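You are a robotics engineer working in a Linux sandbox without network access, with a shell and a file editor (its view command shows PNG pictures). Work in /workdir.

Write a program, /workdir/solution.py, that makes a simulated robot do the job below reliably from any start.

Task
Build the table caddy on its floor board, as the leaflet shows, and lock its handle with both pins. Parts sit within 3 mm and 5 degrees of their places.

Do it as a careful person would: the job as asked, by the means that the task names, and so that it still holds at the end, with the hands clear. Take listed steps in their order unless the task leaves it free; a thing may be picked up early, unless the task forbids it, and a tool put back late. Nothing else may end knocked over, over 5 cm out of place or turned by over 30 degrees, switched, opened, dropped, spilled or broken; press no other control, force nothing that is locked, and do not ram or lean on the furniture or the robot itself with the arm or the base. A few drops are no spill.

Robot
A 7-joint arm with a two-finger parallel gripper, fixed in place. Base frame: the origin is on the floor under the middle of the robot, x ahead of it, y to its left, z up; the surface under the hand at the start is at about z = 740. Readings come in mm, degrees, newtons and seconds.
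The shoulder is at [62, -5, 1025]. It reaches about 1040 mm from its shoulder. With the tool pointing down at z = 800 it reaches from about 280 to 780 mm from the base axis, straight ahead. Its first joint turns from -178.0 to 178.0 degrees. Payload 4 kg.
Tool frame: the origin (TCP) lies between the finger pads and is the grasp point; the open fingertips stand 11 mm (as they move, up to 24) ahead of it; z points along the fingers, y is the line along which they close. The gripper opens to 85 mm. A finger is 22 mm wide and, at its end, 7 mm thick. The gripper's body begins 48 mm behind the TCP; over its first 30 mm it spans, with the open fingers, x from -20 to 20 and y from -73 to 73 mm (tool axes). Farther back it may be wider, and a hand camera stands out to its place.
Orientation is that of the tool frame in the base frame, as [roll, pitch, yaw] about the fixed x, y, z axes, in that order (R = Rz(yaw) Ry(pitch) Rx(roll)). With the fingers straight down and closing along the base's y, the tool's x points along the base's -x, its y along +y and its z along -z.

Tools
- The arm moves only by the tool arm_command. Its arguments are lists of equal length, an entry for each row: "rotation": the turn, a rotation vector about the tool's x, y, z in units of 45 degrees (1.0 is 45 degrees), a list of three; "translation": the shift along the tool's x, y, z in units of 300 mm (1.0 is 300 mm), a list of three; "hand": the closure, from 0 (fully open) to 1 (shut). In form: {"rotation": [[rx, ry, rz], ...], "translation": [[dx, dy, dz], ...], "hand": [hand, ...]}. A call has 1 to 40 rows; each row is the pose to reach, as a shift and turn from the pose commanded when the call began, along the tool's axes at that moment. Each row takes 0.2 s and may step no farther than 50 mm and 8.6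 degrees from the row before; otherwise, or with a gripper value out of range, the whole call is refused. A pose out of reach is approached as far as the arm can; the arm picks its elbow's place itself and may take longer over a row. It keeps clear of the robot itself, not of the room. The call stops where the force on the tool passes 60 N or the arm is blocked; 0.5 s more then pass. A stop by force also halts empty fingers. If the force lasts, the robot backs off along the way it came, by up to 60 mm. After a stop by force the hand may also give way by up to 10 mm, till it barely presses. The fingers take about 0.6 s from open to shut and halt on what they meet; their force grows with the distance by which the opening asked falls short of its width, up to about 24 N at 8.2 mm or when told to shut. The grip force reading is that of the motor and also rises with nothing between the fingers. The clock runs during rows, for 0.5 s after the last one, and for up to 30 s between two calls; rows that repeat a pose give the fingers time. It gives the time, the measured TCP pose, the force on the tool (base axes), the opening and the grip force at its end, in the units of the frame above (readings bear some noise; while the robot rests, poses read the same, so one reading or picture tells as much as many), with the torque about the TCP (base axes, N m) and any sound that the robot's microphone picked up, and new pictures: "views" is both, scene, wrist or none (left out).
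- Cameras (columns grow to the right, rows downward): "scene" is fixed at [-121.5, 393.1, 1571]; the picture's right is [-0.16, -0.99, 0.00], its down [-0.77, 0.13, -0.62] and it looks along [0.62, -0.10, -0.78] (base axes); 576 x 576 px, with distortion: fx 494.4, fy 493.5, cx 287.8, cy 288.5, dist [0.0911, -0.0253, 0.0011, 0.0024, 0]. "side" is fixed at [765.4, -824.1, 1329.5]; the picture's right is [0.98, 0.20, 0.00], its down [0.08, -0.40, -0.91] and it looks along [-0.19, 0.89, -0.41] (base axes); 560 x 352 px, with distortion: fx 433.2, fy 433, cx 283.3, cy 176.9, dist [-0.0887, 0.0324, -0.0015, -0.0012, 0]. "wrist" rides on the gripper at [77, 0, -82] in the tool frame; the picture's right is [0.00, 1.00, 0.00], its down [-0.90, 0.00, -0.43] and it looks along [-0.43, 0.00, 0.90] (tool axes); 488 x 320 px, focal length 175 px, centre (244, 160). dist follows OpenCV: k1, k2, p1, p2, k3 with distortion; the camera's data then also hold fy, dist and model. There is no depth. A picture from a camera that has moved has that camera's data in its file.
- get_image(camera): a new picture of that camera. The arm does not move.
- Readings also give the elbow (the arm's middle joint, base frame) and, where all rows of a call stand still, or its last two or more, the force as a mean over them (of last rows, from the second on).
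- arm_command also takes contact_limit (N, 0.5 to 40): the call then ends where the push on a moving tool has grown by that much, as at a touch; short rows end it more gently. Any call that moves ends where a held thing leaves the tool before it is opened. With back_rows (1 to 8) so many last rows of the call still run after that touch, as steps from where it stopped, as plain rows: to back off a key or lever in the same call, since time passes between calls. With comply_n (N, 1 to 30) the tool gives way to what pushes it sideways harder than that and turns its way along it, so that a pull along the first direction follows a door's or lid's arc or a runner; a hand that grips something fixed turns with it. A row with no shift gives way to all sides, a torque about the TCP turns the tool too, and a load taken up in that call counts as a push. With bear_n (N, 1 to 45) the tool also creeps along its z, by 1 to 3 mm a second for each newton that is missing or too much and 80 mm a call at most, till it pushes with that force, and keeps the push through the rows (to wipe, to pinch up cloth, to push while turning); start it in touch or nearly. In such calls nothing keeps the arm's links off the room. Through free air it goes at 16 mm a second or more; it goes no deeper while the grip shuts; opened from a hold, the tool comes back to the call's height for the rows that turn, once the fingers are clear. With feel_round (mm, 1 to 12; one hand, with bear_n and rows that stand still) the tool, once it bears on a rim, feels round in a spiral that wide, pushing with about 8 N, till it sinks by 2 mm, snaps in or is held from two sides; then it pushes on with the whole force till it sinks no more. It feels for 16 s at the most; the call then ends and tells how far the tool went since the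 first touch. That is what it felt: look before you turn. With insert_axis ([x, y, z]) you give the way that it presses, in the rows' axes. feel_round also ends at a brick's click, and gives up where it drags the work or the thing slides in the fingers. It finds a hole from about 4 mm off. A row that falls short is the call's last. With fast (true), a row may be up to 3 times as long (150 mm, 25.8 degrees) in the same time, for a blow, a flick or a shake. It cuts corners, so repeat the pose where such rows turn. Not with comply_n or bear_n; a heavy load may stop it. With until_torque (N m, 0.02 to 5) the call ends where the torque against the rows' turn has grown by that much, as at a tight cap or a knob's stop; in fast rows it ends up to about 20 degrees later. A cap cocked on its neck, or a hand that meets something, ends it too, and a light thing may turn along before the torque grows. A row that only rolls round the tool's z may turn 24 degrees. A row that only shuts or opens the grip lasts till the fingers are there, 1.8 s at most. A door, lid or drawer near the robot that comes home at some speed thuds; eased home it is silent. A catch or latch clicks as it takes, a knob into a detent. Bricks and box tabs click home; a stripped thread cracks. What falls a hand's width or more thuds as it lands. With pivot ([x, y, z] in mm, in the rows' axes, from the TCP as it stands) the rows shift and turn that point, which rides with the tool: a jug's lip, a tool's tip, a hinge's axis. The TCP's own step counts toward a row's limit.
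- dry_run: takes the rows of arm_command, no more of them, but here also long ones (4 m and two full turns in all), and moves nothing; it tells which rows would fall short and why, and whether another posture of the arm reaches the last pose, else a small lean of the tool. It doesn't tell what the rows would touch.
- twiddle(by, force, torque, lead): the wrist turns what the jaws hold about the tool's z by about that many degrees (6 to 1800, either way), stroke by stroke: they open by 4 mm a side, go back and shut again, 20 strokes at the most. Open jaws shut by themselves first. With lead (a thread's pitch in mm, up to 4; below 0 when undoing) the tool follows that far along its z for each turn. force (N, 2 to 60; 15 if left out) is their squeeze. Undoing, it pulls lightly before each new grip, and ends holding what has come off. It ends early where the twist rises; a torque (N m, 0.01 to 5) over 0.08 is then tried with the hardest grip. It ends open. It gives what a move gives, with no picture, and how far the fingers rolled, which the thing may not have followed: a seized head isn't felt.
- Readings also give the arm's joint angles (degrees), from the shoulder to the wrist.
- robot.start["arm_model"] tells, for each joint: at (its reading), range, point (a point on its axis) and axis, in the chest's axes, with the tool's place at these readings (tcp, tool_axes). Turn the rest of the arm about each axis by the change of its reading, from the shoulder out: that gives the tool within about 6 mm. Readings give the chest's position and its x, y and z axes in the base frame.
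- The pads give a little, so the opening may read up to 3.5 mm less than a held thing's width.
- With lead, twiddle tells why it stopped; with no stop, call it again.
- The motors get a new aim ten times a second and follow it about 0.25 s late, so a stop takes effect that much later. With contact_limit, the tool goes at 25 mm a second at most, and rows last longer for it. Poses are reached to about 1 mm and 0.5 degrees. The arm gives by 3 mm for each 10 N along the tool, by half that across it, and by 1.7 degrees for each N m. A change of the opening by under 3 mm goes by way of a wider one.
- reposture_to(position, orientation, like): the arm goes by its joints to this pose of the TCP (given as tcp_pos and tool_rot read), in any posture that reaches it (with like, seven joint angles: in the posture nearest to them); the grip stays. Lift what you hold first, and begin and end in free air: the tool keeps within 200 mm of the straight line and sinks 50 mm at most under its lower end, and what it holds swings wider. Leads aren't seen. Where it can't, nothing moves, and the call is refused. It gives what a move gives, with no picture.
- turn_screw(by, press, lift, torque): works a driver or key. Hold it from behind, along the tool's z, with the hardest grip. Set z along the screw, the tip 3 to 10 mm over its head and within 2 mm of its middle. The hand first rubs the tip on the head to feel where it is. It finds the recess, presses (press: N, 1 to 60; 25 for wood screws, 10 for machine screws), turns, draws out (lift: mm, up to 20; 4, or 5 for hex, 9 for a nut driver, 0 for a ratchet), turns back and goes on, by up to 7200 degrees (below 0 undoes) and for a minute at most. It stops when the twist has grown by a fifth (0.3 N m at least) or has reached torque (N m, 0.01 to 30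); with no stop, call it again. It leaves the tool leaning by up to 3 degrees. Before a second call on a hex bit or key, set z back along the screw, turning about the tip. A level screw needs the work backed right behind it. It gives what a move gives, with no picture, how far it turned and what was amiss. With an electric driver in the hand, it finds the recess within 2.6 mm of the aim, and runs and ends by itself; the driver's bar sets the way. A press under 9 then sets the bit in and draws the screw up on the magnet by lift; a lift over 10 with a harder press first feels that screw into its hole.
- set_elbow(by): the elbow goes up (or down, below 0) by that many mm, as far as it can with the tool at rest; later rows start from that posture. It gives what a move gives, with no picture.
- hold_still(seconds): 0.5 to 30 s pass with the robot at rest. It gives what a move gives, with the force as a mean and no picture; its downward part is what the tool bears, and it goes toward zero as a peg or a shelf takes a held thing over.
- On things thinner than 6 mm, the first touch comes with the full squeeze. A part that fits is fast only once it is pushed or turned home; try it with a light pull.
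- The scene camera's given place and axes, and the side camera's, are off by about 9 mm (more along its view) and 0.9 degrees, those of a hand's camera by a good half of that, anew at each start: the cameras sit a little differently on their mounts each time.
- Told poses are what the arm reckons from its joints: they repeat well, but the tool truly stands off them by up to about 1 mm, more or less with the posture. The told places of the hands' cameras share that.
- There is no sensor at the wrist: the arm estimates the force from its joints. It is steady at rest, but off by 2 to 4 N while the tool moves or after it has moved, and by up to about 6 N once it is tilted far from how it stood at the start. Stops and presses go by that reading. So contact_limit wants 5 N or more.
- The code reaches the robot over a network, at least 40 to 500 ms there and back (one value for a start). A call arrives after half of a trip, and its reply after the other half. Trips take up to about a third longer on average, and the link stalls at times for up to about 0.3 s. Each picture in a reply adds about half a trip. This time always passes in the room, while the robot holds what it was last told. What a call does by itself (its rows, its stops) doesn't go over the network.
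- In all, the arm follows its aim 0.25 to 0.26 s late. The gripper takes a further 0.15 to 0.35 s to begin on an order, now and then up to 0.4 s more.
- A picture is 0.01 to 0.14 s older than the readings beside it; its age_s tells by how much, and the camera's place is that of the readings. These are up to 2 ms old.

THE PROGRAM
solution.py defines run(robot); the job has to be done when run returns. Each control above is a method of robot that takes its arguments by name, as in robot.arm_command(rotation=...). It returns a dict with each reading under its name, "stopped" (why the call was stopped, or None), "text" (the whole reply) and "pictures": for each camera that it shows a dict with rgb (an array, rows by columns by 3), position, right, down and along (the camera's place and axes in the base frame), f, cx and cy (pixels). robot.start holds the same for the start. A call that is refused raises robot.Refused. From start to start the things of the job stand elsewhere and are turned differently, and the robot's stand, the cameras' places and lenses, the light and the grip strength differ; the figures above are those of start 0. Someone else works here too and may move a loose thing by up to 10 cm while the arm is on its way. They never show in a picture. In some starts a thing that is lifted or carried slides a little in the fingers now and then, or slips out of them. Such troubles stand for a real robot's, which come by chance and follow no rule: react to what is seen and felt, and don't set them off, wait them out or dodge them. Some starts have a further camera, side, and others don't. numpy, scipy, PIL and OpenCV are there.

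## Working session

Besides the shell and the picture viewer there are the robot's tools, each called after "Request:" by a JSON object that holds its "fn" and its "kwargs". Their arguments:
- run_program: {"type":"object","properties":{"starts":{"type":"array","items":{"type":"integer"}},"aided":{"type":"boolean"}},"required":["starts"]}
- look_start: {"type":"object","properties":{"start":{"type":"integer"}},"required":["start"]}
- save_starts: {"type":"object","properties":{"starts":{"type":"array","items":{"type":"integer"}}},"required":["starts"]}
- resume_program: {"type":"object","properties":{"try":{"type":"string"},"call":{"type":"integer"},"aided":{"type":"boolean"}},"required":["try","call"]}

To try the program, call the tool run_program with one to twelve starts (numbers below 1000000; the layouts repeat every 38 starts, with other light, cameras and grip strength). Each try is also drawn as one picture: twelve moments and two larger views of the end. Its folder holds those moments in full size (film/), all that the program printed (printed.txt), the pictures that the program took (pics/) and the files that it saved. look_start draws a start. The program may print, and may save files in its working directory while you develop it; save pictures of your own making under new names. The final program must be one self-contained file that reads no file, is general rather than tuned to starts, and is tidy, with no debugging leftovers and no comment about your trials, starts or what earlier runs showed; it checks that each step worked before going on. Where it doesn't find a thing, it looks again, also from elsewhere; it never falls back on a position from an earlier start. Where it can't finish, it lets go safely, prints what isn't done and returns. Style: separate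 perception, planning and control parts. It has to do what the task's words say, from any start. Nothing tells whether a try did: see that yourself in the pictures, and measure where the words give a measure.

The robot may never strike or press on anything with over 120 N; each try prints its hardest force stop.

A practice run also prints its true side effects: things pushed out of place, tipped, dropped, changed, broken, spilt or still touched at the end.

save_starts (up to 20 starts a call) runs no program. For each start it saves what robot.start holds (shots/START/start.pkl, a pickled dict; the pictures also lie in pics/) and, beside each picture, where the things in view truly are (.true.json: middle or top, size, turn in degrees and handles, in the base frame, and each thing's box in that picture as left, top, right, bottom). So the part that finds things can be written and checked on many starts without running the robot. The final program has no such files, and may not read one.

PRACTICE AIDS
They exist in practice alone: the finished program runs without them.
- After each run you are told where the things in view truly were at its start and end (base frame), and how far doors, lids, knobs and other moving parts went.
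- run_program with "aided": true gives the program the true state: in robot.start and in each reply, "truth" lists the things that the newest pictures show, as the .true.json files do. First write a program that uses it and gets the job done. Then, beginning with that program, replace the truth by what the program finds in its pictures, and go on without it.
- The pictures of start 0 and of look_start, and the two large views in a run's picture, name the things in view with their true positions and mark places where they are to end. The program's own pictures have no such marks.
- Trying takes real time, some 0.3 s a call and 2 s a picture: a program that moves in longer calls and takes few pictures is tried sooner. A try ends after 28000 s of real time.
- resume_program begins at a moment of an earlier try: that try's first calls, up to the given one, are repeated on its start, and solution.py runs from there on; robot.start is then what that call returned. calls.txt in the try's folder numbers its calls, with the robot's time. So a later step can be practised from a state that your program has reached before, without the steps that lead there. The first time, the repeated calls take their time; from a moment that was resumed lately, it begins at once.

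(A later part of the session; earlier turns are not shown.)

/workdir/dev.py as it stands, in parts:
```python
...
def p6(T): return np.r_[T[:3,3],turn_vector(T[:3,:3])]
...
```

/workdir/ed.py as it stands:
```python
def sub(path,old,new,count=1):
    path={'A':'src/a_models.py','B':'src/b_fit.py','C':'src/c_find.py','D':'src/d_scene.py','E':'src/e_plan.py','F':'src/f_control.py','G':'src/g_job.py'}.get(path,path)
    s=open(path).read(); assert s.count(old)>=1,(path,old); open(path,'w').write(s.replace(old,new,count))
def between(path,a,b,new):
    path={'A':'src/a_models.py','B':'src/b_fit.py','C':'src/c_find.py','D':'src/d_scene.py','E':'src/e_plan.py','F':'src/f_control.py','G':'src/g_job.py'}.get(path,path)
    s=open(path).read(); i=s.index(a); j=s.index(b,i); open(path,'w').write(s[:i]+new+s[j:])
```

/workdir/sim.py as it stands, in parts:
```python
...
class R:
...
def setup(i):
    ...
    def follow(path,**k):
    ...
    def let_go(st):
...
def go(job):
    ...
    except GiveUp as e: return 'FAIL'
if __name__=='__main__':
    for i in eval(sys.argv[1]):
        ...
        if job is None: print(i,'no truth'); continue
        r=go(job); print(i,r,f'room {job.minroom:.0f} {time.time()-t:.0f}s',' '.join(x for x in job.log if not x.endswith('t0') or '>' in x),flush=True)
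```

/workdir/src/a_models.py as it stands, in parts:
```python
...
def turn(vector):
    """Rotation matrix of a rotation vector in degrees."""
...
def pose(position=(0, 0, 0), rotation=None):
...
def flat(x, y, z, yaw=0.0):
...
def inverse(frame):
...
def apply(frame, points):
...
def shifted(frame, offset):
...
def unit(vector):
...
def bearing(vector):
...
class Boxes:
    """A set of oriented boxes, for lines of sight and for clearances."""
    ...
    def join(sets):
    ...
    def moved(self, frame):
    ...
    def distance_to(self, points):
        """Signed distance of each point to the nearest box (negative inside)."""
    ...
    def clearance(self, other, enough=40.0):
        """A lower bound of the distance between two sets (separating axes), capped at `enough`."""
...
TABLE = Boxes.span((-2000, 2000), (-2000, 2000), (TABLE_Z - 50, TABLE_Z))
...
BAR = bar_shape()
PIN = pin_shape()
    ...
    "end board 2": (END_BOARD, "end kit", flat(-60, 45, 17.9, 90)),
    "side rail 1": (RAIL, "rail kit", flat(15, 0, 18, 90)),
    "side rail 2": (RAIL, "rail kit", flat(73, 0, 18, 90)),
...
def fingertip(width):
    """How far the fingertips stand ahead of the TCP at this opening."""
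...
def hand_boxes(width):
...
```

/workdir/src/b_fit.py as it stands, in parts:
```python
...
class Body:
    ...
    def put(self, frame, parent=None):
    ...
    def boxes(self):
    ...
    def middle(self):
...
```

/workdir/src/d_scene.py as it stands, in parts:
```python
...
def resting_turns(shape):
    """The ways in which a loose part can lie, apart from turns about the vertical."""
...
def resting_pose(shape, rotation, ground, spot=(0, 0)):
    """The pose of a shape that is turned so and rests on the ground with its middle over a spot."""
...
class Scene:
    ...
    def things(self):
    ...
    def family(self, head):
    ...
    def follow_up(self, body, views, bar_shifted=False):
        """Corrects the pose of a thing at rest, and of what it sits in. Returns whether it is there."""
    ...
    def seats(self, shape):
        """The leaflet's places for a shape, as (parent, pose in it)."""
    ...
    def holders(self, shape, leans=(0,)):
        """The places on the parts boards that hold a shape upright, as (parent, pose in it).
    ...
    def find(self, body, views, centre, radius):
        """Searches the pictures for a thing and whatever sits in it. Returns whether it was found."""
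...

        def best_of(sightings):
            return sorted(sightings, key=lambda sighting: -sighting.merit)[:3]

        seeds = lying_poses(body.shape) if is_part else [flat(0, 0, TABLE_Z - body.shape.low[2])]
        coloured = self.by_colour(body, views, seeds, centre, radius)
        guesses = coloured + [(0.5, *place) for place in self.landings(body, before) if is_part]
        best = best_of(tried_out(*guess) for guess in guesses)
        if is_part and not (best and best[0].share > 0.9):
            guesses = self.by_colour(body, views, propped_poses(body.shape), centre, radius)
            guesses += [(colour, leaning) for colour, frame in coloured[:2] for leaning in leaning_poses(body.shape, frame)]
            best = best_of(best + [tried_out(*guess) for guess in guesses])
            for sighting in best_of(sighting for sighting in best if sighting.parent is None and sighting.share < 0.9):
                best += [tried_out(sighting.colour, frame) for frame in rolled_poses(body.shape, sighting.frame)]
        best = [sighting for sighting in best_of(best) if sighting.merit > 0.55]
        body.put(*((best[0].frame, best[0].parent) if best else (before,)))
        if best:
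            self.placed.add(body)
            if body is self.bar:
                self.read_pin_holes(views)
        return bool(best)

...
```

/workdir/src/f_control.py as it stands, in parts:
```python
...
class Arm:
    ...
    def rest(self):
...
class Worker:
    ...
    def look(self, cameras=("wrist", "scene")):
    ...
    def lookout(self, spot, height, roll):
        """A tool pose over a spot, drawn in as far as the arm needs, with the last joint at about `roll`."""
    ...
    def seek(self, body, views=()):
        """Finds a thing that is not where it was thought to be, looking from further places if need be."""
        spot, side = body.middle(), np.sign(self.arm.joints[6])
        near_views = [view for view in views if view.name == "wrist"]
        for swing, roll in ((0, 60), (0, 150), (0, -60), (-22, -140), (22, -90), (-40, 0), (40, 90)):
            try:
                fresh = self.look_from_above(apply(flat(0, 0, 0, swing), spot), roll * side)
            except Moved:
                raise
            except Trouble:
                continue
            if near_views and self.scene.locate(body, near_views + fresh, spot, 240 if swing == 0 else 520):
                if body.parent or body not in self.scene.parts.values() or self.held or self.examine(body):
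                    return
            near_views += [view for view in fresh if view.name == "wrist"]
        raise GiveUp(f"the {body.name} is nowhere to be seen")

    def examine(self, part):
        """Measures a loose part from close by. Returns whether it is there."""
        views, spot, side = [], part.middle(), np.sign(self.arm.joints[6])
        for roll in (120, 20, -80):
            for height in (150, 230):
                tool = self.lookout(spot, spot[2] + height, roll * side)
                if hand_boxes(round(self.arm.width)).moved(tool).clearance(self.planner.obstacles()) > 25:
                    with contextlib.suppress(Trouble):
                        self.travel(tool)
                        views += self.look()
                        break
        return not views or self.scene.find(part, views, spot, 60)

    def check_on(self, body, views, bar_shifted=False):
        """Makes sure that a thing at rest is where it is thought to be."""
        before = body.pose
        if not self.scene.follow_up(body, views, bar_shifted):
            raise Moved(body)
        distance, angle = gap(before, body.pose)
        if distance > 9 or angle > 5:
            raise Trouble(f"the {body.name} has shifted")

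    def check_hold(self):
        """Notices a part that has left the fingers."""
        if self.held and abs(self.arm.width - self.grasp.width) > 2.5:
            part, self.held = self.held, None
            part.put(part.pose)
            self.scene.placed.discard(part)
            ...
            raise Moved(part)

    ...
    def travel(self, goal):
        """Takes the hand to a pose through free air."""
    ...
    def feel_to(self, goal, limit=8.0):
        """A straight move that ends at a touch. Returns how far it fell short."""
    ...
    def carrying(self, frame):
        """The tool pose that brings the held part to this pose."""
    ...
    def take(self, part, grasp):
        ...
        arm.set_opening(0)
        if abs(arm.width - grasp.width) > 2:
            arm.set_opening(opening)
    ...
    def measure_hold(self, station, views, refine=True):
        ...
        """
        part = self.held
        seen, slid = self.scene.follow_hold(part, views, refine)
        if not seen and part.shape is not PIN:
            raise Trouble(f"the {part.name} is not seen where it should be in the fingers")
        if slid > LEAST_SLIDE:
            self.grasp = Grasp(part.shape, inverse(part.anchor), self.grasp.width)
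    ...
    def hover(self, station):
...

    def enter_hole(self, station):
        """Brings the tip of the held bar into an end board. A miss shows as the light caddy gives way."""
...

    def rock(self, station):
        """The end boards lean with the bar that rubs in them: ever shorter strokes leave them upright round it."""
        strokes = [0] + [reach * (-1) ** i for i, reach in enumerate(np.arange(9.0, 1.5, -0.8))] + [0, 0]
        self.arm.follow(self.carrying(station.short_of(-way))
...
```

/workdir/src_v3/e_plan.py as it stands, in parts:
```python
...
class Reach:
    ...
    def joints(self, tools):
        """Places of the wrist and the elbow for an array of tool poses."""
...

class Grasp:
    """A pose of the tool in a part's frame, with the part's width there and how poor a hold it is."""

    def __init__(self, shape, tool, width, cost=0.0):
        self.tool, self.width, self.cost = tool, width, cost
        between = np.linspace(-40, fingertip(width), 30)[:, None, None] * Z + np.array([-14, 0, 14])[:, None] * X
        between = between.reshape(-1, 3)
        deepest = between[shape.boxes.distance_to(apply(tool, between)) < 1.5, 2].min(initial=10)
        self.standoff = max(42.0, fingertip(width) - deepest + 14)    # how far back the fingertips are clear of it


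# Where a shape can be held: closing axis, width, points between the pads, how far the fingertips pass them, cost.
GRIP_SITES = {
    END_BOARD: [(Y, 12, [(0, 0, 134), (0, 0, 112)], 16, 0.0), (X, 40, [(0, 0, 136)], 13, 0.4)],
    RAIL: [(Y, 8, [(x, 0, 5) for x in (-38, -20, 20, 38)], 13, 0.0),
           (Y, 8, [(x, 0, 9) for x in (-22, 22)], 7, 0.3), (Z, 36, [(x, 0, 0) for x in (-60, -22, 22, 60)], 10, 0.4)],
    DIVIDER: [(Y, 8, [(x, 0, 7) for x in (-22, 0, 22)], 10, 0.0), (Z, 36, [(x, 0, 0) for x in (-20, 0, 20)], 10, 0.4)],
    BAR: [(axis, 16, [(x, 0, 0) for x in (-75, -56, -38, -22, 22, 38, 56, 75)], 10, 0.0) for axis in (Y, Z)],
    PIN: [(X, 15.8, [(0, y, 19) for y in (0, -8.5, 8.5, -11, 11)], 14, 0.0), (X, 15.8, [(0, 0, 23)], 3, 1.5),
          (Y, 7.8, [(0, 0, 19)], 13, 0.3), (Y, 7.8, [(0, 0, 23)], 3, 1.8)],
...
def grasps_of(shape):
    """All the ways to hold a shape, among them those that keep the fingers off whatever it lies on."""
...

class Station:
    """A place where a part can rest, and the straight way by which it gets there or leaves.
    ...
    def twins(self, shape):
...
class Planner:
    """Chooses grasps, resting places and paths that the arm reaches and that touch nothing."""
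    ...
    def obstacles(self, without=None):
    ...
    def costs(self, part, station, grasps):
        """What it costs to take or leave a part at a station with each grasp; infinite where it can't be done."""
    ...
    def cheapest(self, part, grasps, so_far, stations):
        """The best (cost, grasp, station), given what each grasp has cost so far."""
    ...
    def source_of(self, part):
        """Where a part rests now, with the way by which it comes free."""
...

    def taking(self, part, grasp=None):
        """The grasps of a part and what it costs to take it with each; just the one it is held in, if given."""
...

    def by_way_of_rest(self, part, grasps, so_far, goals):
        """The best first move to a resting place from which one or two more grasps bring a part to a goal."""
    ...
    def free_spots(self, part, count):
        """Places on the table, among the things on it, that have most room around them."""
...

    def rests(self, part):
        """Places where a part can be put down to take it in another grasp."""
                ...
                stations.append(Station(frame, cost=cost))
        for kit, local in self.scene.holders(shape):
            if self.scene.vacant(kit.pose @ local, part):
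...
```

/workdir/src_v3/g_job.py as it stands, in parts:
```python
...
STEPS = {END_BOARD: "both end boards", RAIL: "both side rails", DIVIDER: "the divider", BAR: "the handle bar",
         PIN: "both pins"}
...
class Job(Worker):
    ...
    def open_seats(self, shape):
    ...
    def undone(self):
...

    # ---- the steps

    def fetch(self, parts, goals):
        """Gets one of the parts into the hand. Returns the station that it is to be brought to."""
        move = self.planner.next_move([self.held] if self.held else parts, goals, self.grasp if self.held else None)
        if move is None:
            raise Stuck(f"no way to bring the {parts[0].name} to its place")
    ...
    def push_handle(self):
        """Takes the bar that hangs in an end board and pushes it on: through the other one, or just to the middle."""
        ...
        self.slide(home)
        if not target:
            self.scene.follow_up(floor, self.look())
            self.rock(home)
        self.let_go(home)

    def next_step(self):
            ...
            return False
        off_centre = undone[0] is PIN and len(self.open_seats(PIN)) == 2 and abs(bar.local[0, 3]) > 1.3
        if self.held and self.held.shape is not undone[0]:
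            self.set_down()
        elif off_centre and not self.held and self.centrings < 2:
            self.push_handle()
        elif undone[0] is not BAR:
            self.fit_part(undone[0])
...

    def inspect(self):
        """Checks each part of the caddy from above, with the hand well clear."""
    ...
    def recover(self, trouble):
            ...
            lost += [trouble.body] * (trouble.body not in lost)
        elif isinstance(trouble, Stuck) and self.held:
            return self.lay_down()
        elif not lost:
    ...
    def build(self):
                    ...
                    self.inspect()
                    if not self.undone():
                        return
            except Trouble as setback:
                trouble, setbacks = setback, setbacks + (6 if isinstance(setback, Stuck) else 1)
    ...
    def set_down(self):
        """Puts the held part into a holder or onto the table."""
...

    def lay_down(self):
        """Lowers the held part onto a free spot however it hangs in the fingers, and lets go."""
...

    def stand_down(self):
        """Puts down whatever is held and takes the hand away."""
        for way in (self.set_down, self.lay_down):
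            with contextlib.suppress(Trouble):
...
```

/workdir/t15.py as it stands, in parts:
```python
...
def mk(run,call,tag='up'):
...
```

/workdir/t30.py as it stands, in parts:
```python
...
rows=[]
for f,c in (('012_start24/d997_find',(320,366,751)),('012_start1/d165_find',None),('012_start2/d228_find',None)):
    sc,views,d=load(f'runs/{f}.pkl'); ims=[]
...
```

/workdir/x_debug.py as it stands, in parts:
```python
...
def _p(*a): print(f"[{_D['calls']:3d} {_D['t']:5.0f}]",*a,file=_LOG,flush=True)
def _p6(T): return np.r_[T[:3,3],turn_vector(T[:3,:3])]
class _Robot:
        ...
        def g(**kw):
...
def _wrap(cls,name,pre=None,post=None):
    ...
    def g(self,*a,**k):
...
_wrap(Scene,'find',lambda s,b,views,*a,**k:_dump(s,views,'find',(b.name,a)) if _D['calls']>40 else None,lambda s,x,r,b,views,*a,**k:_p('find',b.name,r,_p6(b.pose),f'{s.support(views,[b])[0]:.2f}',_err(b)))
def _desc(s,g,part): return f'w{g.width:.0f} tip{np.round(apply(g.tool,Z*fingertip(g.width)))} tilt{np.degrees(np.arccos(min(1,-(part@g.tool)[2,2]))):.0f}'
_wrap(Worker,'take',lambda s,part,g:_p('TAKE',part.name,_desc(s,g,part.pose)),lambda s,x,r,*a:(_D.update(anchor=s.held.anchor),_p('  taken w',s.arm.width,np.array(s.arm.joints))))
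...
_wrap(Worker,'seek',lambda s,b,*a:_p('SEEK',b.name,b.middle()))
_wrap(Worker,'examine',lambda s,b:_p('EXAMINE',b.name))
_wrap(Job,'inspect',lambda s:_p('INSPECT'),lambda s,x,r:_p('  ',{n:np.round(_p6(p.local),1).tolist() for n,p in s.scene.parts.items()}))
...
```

```bash
cd /workdir && python - <<'E'
from ed import *
sub('D','''        if is_part and not (best and best[0].share > 0.9):''','''        if is_part and (body.shape is PIN or not best or best[0].share < 0.9):''')
sub('D','''            for sighting in best_of(sighting for sighting in best if sighting.parent is None and sighting.share < 0.9):
''','''            for sighting in [sighting for sighting in best if sighting.parent is None]:
''')
between('E','class Grasp:','# Where a shape can be held','''class Grasp:
    """A pose of the tool in a part's frame, with the part's width there and how poor a hold it is.

    In a rough grasp the pads meet edges, not faces, so the part may turn as they close.
    """

    def __init__(self, shape, tool, width, cost=0.0, rough=False):
        self.tool, self.width, self.cost, self.rough = tool, width, cost, rough
        between = np.linspace(-40, fingertip(width), 30)[:, None, None] * Z + np.array([-14, 0, 14])[:, None] * X
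        between = between.reshape(-1, 3)
        deepest = between[shape.boxes.distance_to(apply(tool, between)) < 1.5, 2].min(initial=10)
        self.standoff = max(42.0, fingertip(width) - deepest + 14)    # how far back the fingertips are clear of it

    def holds(self, width):
        """Whether shut fingers that stand this far apart have the part."""
        return width > 3 if self.rough else abs(width - self.width) < 2.3


''')
sub('E','''class Station:''','''def pinches_of(part):
    """Rough grasps of a loose part, with the fingertips level however it leans."""
    shape, frame = part.shape, part.pose
    skin = np.linspace(shape.edges[:, 0], shape.edges[:, 1], 60).reshape(-1, 3)
    across, grasps = unit(np.cross(Z + 0.01 * X, frame[:3, :3] @ shape.long_axis)), []
    for closing, tilt in itertools.product((across, np.cross(across, Z)), (0, 15, -15, 30, -30, 45, -45)):
        approach = turn(closing * tilt) @ -Z
        axes = inverse(frame) @ pose(part.middle(), np.column_stack([np.cross(closing, approach), closing, approach]))
        points = apply(inverse(axes), skin)
        for site in np.arange(-80, 81, 8):
            band = points[np.abs(points[:, 0] - site) < 10]
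            if len(band) == 0 or abs(band[:, 0].mean() - site) > 7 or not 7 < np.ptp(band[:, 1]) < 64:
                continue
            left, right = band[:, 1].min(), band[:, 1].max()
            contact = max(band[np.abs(band[:, 1] - side) < 0.5, 2].min() for side in (left, right))
            width = round(right - left)
            for depth, yaw in itertools.product((3.5, 6, 11), (0, 180)):
                tool = axes @ flat(site, (left + right) / 2, contact + depth - fingertip(width), yaw)
                if hand_boxes(width + 3).moved(tool).clearance(shape.boxes) > 0.2:
                    grasps.append(Grasp(shape, tool, width, abs(site) / 60 + 6 / depth, rough=True))
    return grasps


class Station:''')
between('E','    def taking(self','    def by_way_of_rest','''    def taking(self, part, grasps=None):
        """The grasps of a part, all exact ones unless given, and what it costs to take it with each."""
        grasps = grasps or grasps_of(part.shape)
        return grasps, np.array([grasp.cost for grasp in grasps]) + self.costs(part, self.source_of(part), grasps)

    def next_move(self, parts, goals, grasp=None):
        """The (part, grasp, station) that fills the hardest of the goals, or else leads toward one by way of a rest.

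        A goal is a list of stations that serve alike; `grasp` is given for a part that is in the hand already.
        Returns None if there is no such move.
        """
        ways = [(part, [grasp], np.zeros(1)) if grasp else (part, *self.taking(part)) for part in parts]
        goals = [[twin for station in goal for twin in station.twins(parts[0].shape)] for goal in goals]
        table = [[(*self.cheapest(*way, goal), way[0]) for way in ways] for goal in goals]
        pairings = [[row[i] for row, i in zip(table, order)] for order in itertools.permutations(range(len(ways)))]
        pairing = min(pairings, key=lambda moves: sum(min(move[0], 50) for move in moves))

        def options():
            yield sorted(pairing, key=lambda move: -move[0])
            yield sorted(sum(table, []), key=lambda move: move[0])
            yield ((*self.by_way_of_rest(*way, sum(goals, [])), way[0]) for way in ways)
            yield ((*self.into_the_open(part), part) for part in parts if part.parent is None)

        return next(((part, grasp, station) for moves in options() for _, grasp, station, part in moves if grasp), None)

    def into_the_open(self, part):
        """The best way to pinch an awkwardly lying part and bring it to a free spot."""
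        return self.cheapest(part, *self.taking(part, pinches_of(part)), self.open_places(part, [part.pose[:3, :3]]))

''')
between('E','    def rests(self','        for kit, local in self.scene.holders(shape):','''    def open_places(self, part, rotations, cost=0.0):
        """Stations at free spots for a part that is turned in one of these ways, and then about the vertical."""
        others = Boxes.join(body.boxes() for body in self.scene.things() if body is not part)
        frames = [resting_pose(part.shape, turn(Z * yaw) @ rotation, ground, spot)
                  for spot, ground in self.free_spots(part, 3) for rotation in rotations for yaw in range(0, 360, 45)]
        return [Station(frame, cost=cost) for frame in frames
                if part.shape.boxes.moved(shifted(frame, 6 * Z)).clearance(others) > 5]

    def rests(self, part):
        """Places where a part can be put down to take it in another grasp."""
        shape = part.shape
        rotations = [rotation @ twin[:3, :3] for rotation in resting_turns(shape)[:2] for twin in shape.twins]
        stations = self.open_places(part, list({tuple(np.round(turned[2]) + 0): turned for turned in rotations}.values()))
        if shape is BAR:
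            stations += self.open_places(part, [turn(Y * 90), turn(Y * -90)], 1.0)
''')
sub('F','if self.held and abs(self.arm.width - self.grasp.width) > 2.5:','if self.held and not self.grasp.holds(self.arm.width):')
sub('F','        if abs(arm.width - grasp.width) > 2:','        if not grasp.holds(arm.width):')
sub('F','''        part = self.held
        self.hover(station)
        for x, y''','''        part = self.held
        if self.grasp.rough:
            return self.lay_down(station)
        self.hover(station)
        for x, y''')
sub('F','''    def enter_hole(''','''    def lay_down(self, station):
        """Lowers the held part over a free spot, however it hangs in the fingers, till it touches, and lets go."""
        self.hover(station)
        self.feel_to(shifted(self.carrying(station.pose), -25 * Z), 7.0)
        self.let_go(Station(self.held.pose))

    def enter_hole(''')
between('G','    def lay_down(self):','    def stand_down','''    def get_rid_of_part(self):
        """Lays the held part down as it hangs in the fingers."""
        places = self.planner.open_places(self.held, [self.held.pose[:3, :3]])
        station = self.planner.cheapest(self.held, [self.grasp], np.zeros(1), places)[2]
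        spot, ground = self.planner.free_spots(self.held, 1)[0]
        self.lay_down(station or Station(resting_pose(self.held.shape, self.held.pose[:3, :3], ground + 20, spot)))

''')
sub('G','''        elif isinstance(trouble, Stuck) and self.held:
            return self.lay_down()''','''        elif self.held and (isinstance(trouble, Stuck) or self.grasp.rough):
            return self.get_rid_of_part()''')
sub('G','(self.set_down, self.lay_down)','(self.set_down, self.get_rid_of_part)')
sub('G','''        move = self.planner.next_move([self.held] if self.held else parts, goals, self.grasp if self.held else None)
''','''        parts = [self.held] if self.held else [part for part in parts if part.parent is None] or parts
        move = self.planner.next_move(parts, goals, self.grasp if self.held else None)
''')
sub('G','''        """Gets one of the parts into the hand. Returns the station that it is to be brought to."""''','''        """Gets one of the parts into the hand, a loose one first. Returns the station that it is to be brought to."""''')
# final centring
sub('G','''        off_centre = undone[0] is PIN and len(self.open_seats(PIN)) == 2 and abs(bar.local[0, 3]) > 1.3
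        if self.held and self.held.shape is not undone[0]:
            self.set_down()
        elif off_centre and not self.held and self.centrings < 2:
            self.push_handle()
''','''        if self.held and self.held.shape is not undone[0]:
            self.set_down()
        elif undone[0] is PIN and len(self.open_seats(PIN)) == 2 and not self.held and self.off_centre(1.3, 2):
            self.push_handle()
''')
sub('G','''    # ---- the steps
''','''    def off_centre(self, limit, most_tries):
        """Whether the handle bar is to be centred once more."""
        return abs(self.scene.bar.local[0, 3]) > limit and self.centrings < most_tries

    # ---- the steps
''')
sub('G','''        if not target:
            self.scene.follow_up(floor, self.look())
            self.rock(home)
''','''        if not target:
            self.scene.follow_up(floor, self.look())
            self.rock(home, 9.0 if len(self.scene.family(bar)) == 1 else 2.5)
''')
sub('F','''    def rock(self, station):''','''    def rock(self, station, stroke):''')
sub('F','''        strokes = [0] + [reach * (-1) ** i for i, reach in enumerate(np.arange(9.0, 1.5, -0.8))] + [0, 0]''','''        strokes = [0] + [reach * (-1) ** i for i, reach in enumerate(np.arange(stroke, 1.5, -0.8))] + [0, 0]''')
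sub('G','''                    if not self.undone():
                        return
''','''                    if not self.undone() and not self.centre_handle():
                        return
''')
sub('G','''    def inspect(self):''','''    def centre_handle(self):
        """Sets the pinned bar right if the pins have drawn it aside. Returns whether it was touched."""
        if self.off_centre(1.8, 4):
            with contextlib.suppress(Stuck):
                self.push_handle()
                return True
        return False

    def inspect(self):''')
sub('F','''                if body.parent or body not in self.scene.parts.values() or self.held or self.examine(body):
                    return
''','''                if body.parent or body not in self.scene.parts.values() or self.held:
                    return
                close_views = self.views_around(body.middle())
                if not close_views or self.scene.find(body, close_views, body.middle(), 60):
                    return
                fresh += close_views
''')
between('F','    def examine(self','    def check_on','''    def views_around(self, spot):
        """Pictures of a spot from close by and from several sides."""
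        views, side = [], np.sign(self.arm.joints[6])
        for roll in (120, 20, -80):
            for height in (150, 230):
                tool = self.lookout(spot, spot[2] + height, roll * side)
                if hand_boxes(round(self.arm.width)).moved(tool).clearance(self.planner.obstacles()) > 25:
                    with contextlib.suppress(Trouble):
                        self.travel(tool)
                        views += self.look()
                        break
        return views

''')
sub('x_debug.py',"_wrap(Worker,'examine',lambda s,b:_p('EXAMINE',b.name))","_wrap(Worker,'views_around',lambda s,b:_p('EXAMINE',b))\n_wrap(Worker,'lay_down',lambda s,st:_p('LAY',_p6(st.pose)))")
sub('x_debug.py',"return f'w{g.width:.0f} tip","return f'{\"ROUGH \"*g.rough}w{g.width:.0f} tip")
E
cat > simdrop.py <<'E'
"""Planning test with parts dropped at random."""
from sim import *
def settle(sc,part,spot,rng):
    sh=part.shape; others=Boxes.join([TABLE]+[b.boxes() for b in sc.things() if b is not part])
    base=turn(Z*rng.uniform(0,360))@resting_turns(sh)[0]@sh.twins[rng.integers(len(sh.twins))][:3,:3]
    vol=sh.boxes.half.prod(1); com=vol@sh.boxes.centre/vol.sum()
    a=base@sh.long_axis; b=np.cross(Z,a)
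    def height(p):
        R=turn(b*p[0])@turn(a*p[1])@base; F=pose(np.r_[spot,0]-R@com,R); z=1100.
        for _ in range(40):
            c=sh.boxes.moved(shifted(F,z*Z)).clearance(others,200)
            if c<0.15: break
            z-=c
        return z,shifted(F,z*Z)
    p=np.zeros(2); h,F=height(p)
    for step in (12,6,3,1.5,0.7):
        for _ in range(5):
            c=[(height(p+step*np.array(d)),p+step*np.array(d)) for d in ((1,0),(-1,0),(0,2),(0,-2),(1,2),(1,-2),(-1,2),(-1,-2))]
            (h2,F2),p2=min(c,key=lambda x:x[0][0])
            if h2>h-0.02 or np.abs(p2).max()>60: break
            h,F,p=h2,F2,p2
    return F,p
def trial(i,shape,seed):
    rng=np.random.default_rng(seed); job=setup(i)
    if job is None: return None
    sc=job.scene
    for sh in STEPS:
        if sh is shape: break
        for (par,loc),part in zip(sc.seats(sh),[p for p in sc.parts.values() if p.shape is sh]): part.put(par.pose@loc,par)
    parts=[p for p in sc.parts.values() if p.shape is shape]; seats=sc.seats(shape); k=rng.permutation(len(seats))
    if len(parts)==2: parts[0].put(seats[k[1]][0].pose@seats[k[1]][1],seats[k[1]][0])
    part=parts[-1]; goal=(seats[k[0]][0].pose@seats[k[0]][1])[:2,3]
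    for _ in range(20):
        u=rng.uniform(); F,p=settle(sc,part,part.middle()[:2]*(1-u)+goal*u+rng.normal(size=2)*25,rng)
        if apply(F,shape.middle)[2]<860: break
    part.put(F); mid=part.middle()
    def lay(st):
        job.hover(st); job.arm.follow([job.carrying(st.pose)]); part=job.held; job.let_go(st); job.log.append('(rough)')
        R=part.pose[:3,:3]; a=R@shape.long_axis; base=resting_turns(shape)[0]
        part.put(resting_pose(shape,turn(Z*(bearing(a)-bearing(base@shape.long_axis)))@base,apply(part.pose,shape.corners)[:,2].min(),part.middle()))
    job.lay_down=lay
    job.undone=lambda:[shape] if job.open_seats(shape) else []
    r=go(job)
    return r,f'{i} {seed} {part.name} {r} floor-frame {np.round(apply(inverse(sc.floor.pose),mid))} lean {np.round(p)} room {job.minroom:.0f} '+' '.join(dict.fromkeys(job.log))
if __name__=='__main__':
    shape=eval(sys.argv[1]); n=ok=0; t=time.time(); moves=[]
    for seed in eval(sys.argv[2]):
        r=trial(seed%38,shape,seed)
        if r:
            n+=1; ok+=r[0]=='ok'
            if r[0]!='ok' or len(sys.argv)>3: print(r[1],flush=True)
    print(ok,'of',n,f'{time.time()-t:.0f}s')
E
python - <<'E'
from t15 import *
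sc,views,d,pl=mk('012_start1',177,'find'); b=sc.B['side rail 1']; sc.find(b,views,*d['extra'][1][:2])
t=time.time(); c,g,st=pl.into_the_open(b); print(c,g.width,p6(b.pose@g.tool),p6(st.pose),time.time()-t)
E
(python simdrop.py RAIL "range(12)" v > o1.txt 2>&1 &  python simdrop.py PIN "range(12)" v > o2.txt 2>&1; wait); cat o1.txt o2.txt
```

```text
1.148341566571248 36 [ 620.98  307.95  773.92 -165.17  -71.05    0.13] [ 239.18  466.79  750.97   52.55 -122.21  -79.66] 1.5639803409576416
0 0 side rail 2 ok floor-frame [-134. -246.   11.] lean [-7.  1.] room 3 s>e:w36t45 s>T:w8t30 s:w8t0 !!no way to push the handle
1 1 side rail 2 ok floor-frame [-4.  8. 47.] lean [-30.  -3.] room 10 s>e:w36t60 s:w8t15 h:w16t0 h:w16t15
2 2 side rail 2 ok floor-frame [ -18. -312.   10.] lean [-1. -6.] room -2 s>e:w36t75 s:w8t0 !!no way to push the handle
3 3 side rail 2 ok floor-frame [305. -17.   7.] lean [-4.  1.] room -10 s>e:w36t60 s:w8t30 h:w16t15 h:w16t0
4 4 side rail 2 ok floor-frame [-51. 230.  -3.] lean [0. 0.] room 3 s>T:w36t0 s>e:w36t75 s:w8t0 !!no way to push the handle
5 5 side rail 2 ok floor-frame [56. 39. 37.] lean [-20.  33.] room 12 s>e:w36t75 s:w8t30 h:w16t30 h:w16t0
6 6 side rail 2 ok floor-frame [-118.  146.   13.] lean [0. 0.] room -7 s>e:w36t60 s>T:w8t30 s:w8t0 h:w16t0
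7 7 side rail 2 ok floor-frame [ 12. -88.   1.] lean [6. 0.] room 1 s>e:w36t60 s:w8t0 !!no way to push the handle
8 8 side rail 2 ok floor-frame [-20.  66.  41.] lean [-17. -38.] room 17 s>T:w8t30 s:w8t0 !!no way to push the handle
9 9 side rail 2 ok floor-frame [-183. -142.   13.] lean [0. 0.] room -1 s>e:w36t45 s:w8t30 !!no way to push the handle
10 10 side rail 2 ok floor-frame [  32. -284.    5.] lean [-4. -0.] room 5 s>e:w36t75 s:w8t0 !!no way to push the handle
11 11 side rail 2 FAIL floor-frame [ 85. 224.  -3.] lean [0. 0.] room 99 !!no way to bring the side 
11 of 12 100s
0 0 pin 2 ok floor-frame [ 54. 146. -12.] lean [0. 0.] room 4 p:w16t45[-4,9]
1 1 pin 2 ok floor-frame [  59. -135.  -12.] lean [0. 0.] room 16 p>T:w16t15[0,23] p>e:w16t30[6,7] p:w16t30[-18,7]
2 2 pin 2 ok floor-frame [-123.   65.   -1.] lean [26.  3.] room -1 p>T:w16t0[-2,19] p:w16t30[6,7]
3 3 pin 2 ok floor-frame [-134.  -55.   -3.] lean [-24.  24.] room 10 p>T:w17t15[-4,-5] (rough) p:w16t45[4,9]
4 4 pin 2 ok floor-frame [ 54. -78.  -4.] lean [18.  0.] room 2 p>T:w16t0[2,19] p:w16t30[-6,7]
5 5 pin 2 FAIL floor-frame [32. 32. 50.] lean [60. 48.] room 99 !!no way to bring the pin 2
6 6 pin 2 ok floor-frame [ 127. -147.   -4.] lean [0. 0.] room 52 p:w16t75[0,15]
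7 7 pin 2 ok floor-frame [-89.  60.  61.] lean [-6. 57.] room 54 p:w16t15[7,5]
8 8 pin 2 ok floor-frame [162. 115.  14.] lean [46. -9.] room 17 p>T:w16t45[-4,29] p>e:w16t45[-4,9] p:w16t0[-9,5]
9 9 pin 2 ok floor-frame [101. 139.  -7.] lean [-14.  -9.] room 6 p:w16t45[-4,9]
10 10 pin 2 ok floor-frame [-33. 125.   9.] lean [-30.  60.] room 18 p>T:w10t15[0,-17] (rough) p>T:w16t0[-2,19] p>e:w16t30[6,7] p:w16t0[8,5]
11 11 pin 2 ok floor-frame [-47. -44.  64.] lean [0. 0.] room 12 p>T:w16t45[4,29] p:w16t30[6,7]
11 of 12 270s
```

```bash
cd /workdir && sed -i 's/    r=go(job)$/    job.centre_handle=lambda:False; r=go(job)/' simdrop.py && (nohup sh -c 'python simdrop.py RAIL "range(11,60)" > o1.txt 2>&1; python simdrop.py END_BOARD "range(38)" >> o1.txt 2>&1' >/dev/null 2>&1 &  nohup sh -c 'python simdrop.py DIVIDER "range(38)" > o2.txt 2>&1; python simdrop.py BAR "range(38)" >> o2.txt 2>&1' > /dev/null 2>&1 & ) ; sleep 570; cat o1.txt o2.txt
```

```text
11 11 side rail 2 FAIL floor-frame [ 85. 224.  -3.] lean [0. 0.] room 99 !!no way to bring the side 
19 19 side rail 2 FAIL floor-frame [45. 47. 81.] lean [30. 60.] room 55 s>T:w25t0 (rough) s>T:w36t0
```

```bash
cd /workdir && cat > t32.py <<'E'
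from simdrop import *
import simdrop
shape=eval(sys.argv[1]); seed=int(sys.argv[2])
orig=Planner.by_way_of_rest; cnt=[0]
def bw(self,part,grasps,so_far,goals):
    rests,every=self.rests(part),grasps_of(part.shape)
    at=np.array([self.costs(part,r,every) for r in rests]); fin=np.min([self.costs(part,g,every) for g in goals],axis=0)
    print('pose',p6(part.pose),'mid radius',np.linalg.norm(part.middle()[:2]-self.reach.shoulder[:2]),'takeable',np.isfinite(so_far).sum(),'finish',np.isfinite(fin).sum(),'rests',len(rests))
    print(' spots',self.free_spots(part,3),'leaflet dist',part.boxes().clearance(self.scene.leaflet.boxes(),300))
    for r,a in zip(rests,at):
        if r.parent: print('  ',p6(r.pose),np.isfinite(a).sum(),'fin',np.isfinite(a+fin).sum(),'from here',np.isfinite(a+so_far).sum() if len(so_far)==len(a) else '')
    res=orig(self,part,grasps,so_far,goals); print(' ->',res[0],res[2] and p6(res[2].pose))
    cnt[0]+=1
    if cnt[0]>=int(sys.argv[3]): raise SystemExit
    return res
Planner.by_way_of_rest=bw
print(trial(seed%38,shape,seed))
E
python t32.py RAIL 11 1;  python t32.py RAIL 19 4 | grep -v "^   "; cat o1.txt o2.txt
```

```text
pose [614.14 238.12 753.03  82.87  41.55  41.55] mid radius 603.1385256677364 takeable 0 finish 24 rests 30
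 spots [(array([251.17, 429.37]), np.float64(740.0)), (array([537.32, 346.79]), np.float64(740.0)), (array([646.77,  61.67]), np.float64(749.0))] leaflet dist 71.76168359760116
   [678.99 192.01 767.     0.     0.    45.  ] 47 fin 19 from here 0
   [ 678.99  192.01  767.     -0.     -0.   -135.  ] 47 fin 19 from here 0
   [720.01 150.99 767.     0.     0.    45.  ] 43 fin 16 from here 0
   [ 720.01  150.99  767.     -0.     -0.   -135.  ] 43 fin 16 from here 0
   [289.46 652.95 865.   -24.29  87.6   24.29] 79 fin 0 from here 0
   [ 289.46  652.95  865.   -109.78  -30.45 -109.78] 79 fin 0 from here 0
   [289.46 652.95 865.    24.29 -87.6   24.29] 61 fin 9 from here 0
   [ 289.46  652.95  865.    109.78   30.45 -109.78] 61 fin 9 from here 0
   [255.98 708.67 865.   -24.29  87.6   24.29] 86 fin 0 from here 0
   [ 255.98  708.67  865.   -109.78  -30.45 -109.78] 86 fin 0 from here 0
   [255.98 708.67 865.    24.29 -87.6   24.29] 68 fin 9 from here 0
   [ 255.98  708.67  865.    109.78   30.45 -109.78] 68 fin 9 from here 0
 -> inf None
pose [454.25 392.86 836.86  69.5  120.4    9.93] mid radius 556.5685691220623 takeable 19 finish 24 rests 28
 spots [(array([612.42, 281.47]), np.float64(749.0)), (array([541.83, 390.18]), np.float64(740.0)), (array([564.06, 163.78]), np.float64(749.0))] leaflet dist 192.75937260454566
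 -> inf None
pose [612.42 281.47 753.    57.56  85.01  85.01] mid radius 619.9999999999999 takeable 68 finish 24 rests 28
 spots [(array([612.42, 281.47]), np.float64(749.0)), (array([541.83, 390.18]), np.float64(740.0)), (array([564.06, 163.78]), np.float64(749.0))] leaflet dist 157.49595404732875
 -> inf None
pose [ 612.42  281.47  753.     22.21 -115.35 -115.35] mid radius 619.9999999999999 takeable 10 finish 24 rests 28
 spots [(array([612.42, 281.47]), np.float64(749.0)), (array([541.83, 390.18]), np.float64(740.0)), (array([564.06, 163.78]), np.float64(749.0))] leaflet dist 106.115581428416
 -> inf None
pose [ 612.42  281.47  753.     22.21 -115.35 -115.35] mid radius 619.9999999999999 takeable 10 finish 24 rests 28
 spots [(array([612.42, 281.47]), np.float64(749.0)), (array([541.83, 390.18]), np.float64(740.0)), (array([564.06, 163.78]), np.float64(749.0))] leaflet dist 106.115581428416
 -> inf None
11 11 side rail 2 FAIL floor-frame [ 85. 224.  -3.] lean [0. 0.] room 99 !!no way to bring the side 
19 19 side rail 2 FAIL floor-frame [45. 47. 81.] lean [30. 60.] room 55 s>T:w25t0 (rough) s>T:w36t0
29 29 side rail 2 FAIL floor-frame [  7. 179. -12.] lean [0. 0.] room 68 s>T:w36t0 (rough)
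19 19 divider FAIL floor-frame [-174.   16.   -3.] lean [6. 9.] room 62 d>T:w37t0 (rough) d>T:w36t0
```

```bash
cd /workdir && ls && wc -l src/*.py && tail -30 o1.txt && tail -30 o2.txt && ps aux | grep python | head
```

```text
build.py
dev.py
e1.py
e2.py
e3.py
ed.py
lg.sh
mkclose.py
mkprobe.py
o1.txt
o2.txt
pics
rect.py
runs
sheet.py
shots
sim.py
simdrop.py
solution.py
src
src_v1
src_v2
src_v3
start0
summ.py
t1.py
t10.py
t10b.py
t11.py
t12.py
t13.py
t14.py
t15.py
t16.py
t17.py
t18.py
t19.py
t2.py
t20.py
t21.py
t22.py
t23.py
t24.py
t25.py
t26.py
t27.py
t28.py
t29.py
t3.py
t30.py
t31.py
t32.py
t4.py
t5.py
t6.py
t7.py
t8.py
t9.py
tl.py
v
x_debug.py
x_probe.py
x_survey.py
   389 src/a_models.py
   264 src/b_fit.py
    96 src/c_find.py
   313 src/d_scene.py
   411 src/e_plan.py
   368 src/f_control.py
   247 src/g_job.py
  2088 total
11 11 side rail 2 FAIL floor-frame [ 85. 224.  -3.] lean [0. 0.] room 99 !!no way to bring the side 
19 19 side rail 2 FAIL floor-frame [45. 47. 81.] lean [30. 60.] room 55 s>T:w25t0 (rough) s>T:w36t0
29 29 side rail 2 FAIL floor-frame [  7. 179. -12.] lean [0. 0.] room 68 s>T:w36t0 (rough)
19 19 divider FAIL floor-frame [-174.   16.   -3.] lean [6. 9.] room 62 d>T:w37t0 (rough) d>T:w36t0
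agent     5141  0.0  0.1   5260  4192 ?        S    20:53   0:00 sh -c python simdrop.py RAIL "range(11,60)" > o1.txt 2>&1; python simdrop.py END_BOARD "range(38)" >> o1.txt 2>&1
agent     5142  0.0  0.1   5260  4196 ?        S    20:53   0:00 sh -c python simdrop.py DIVIDER "range(38)" > o2.txt 2>&1; python simdrop.py BAR "range(38)" >> o2.txt 2>&1
agent     5195  0.0  0.0   4320  2700 ?        S    21:04   0:00 grep python
```

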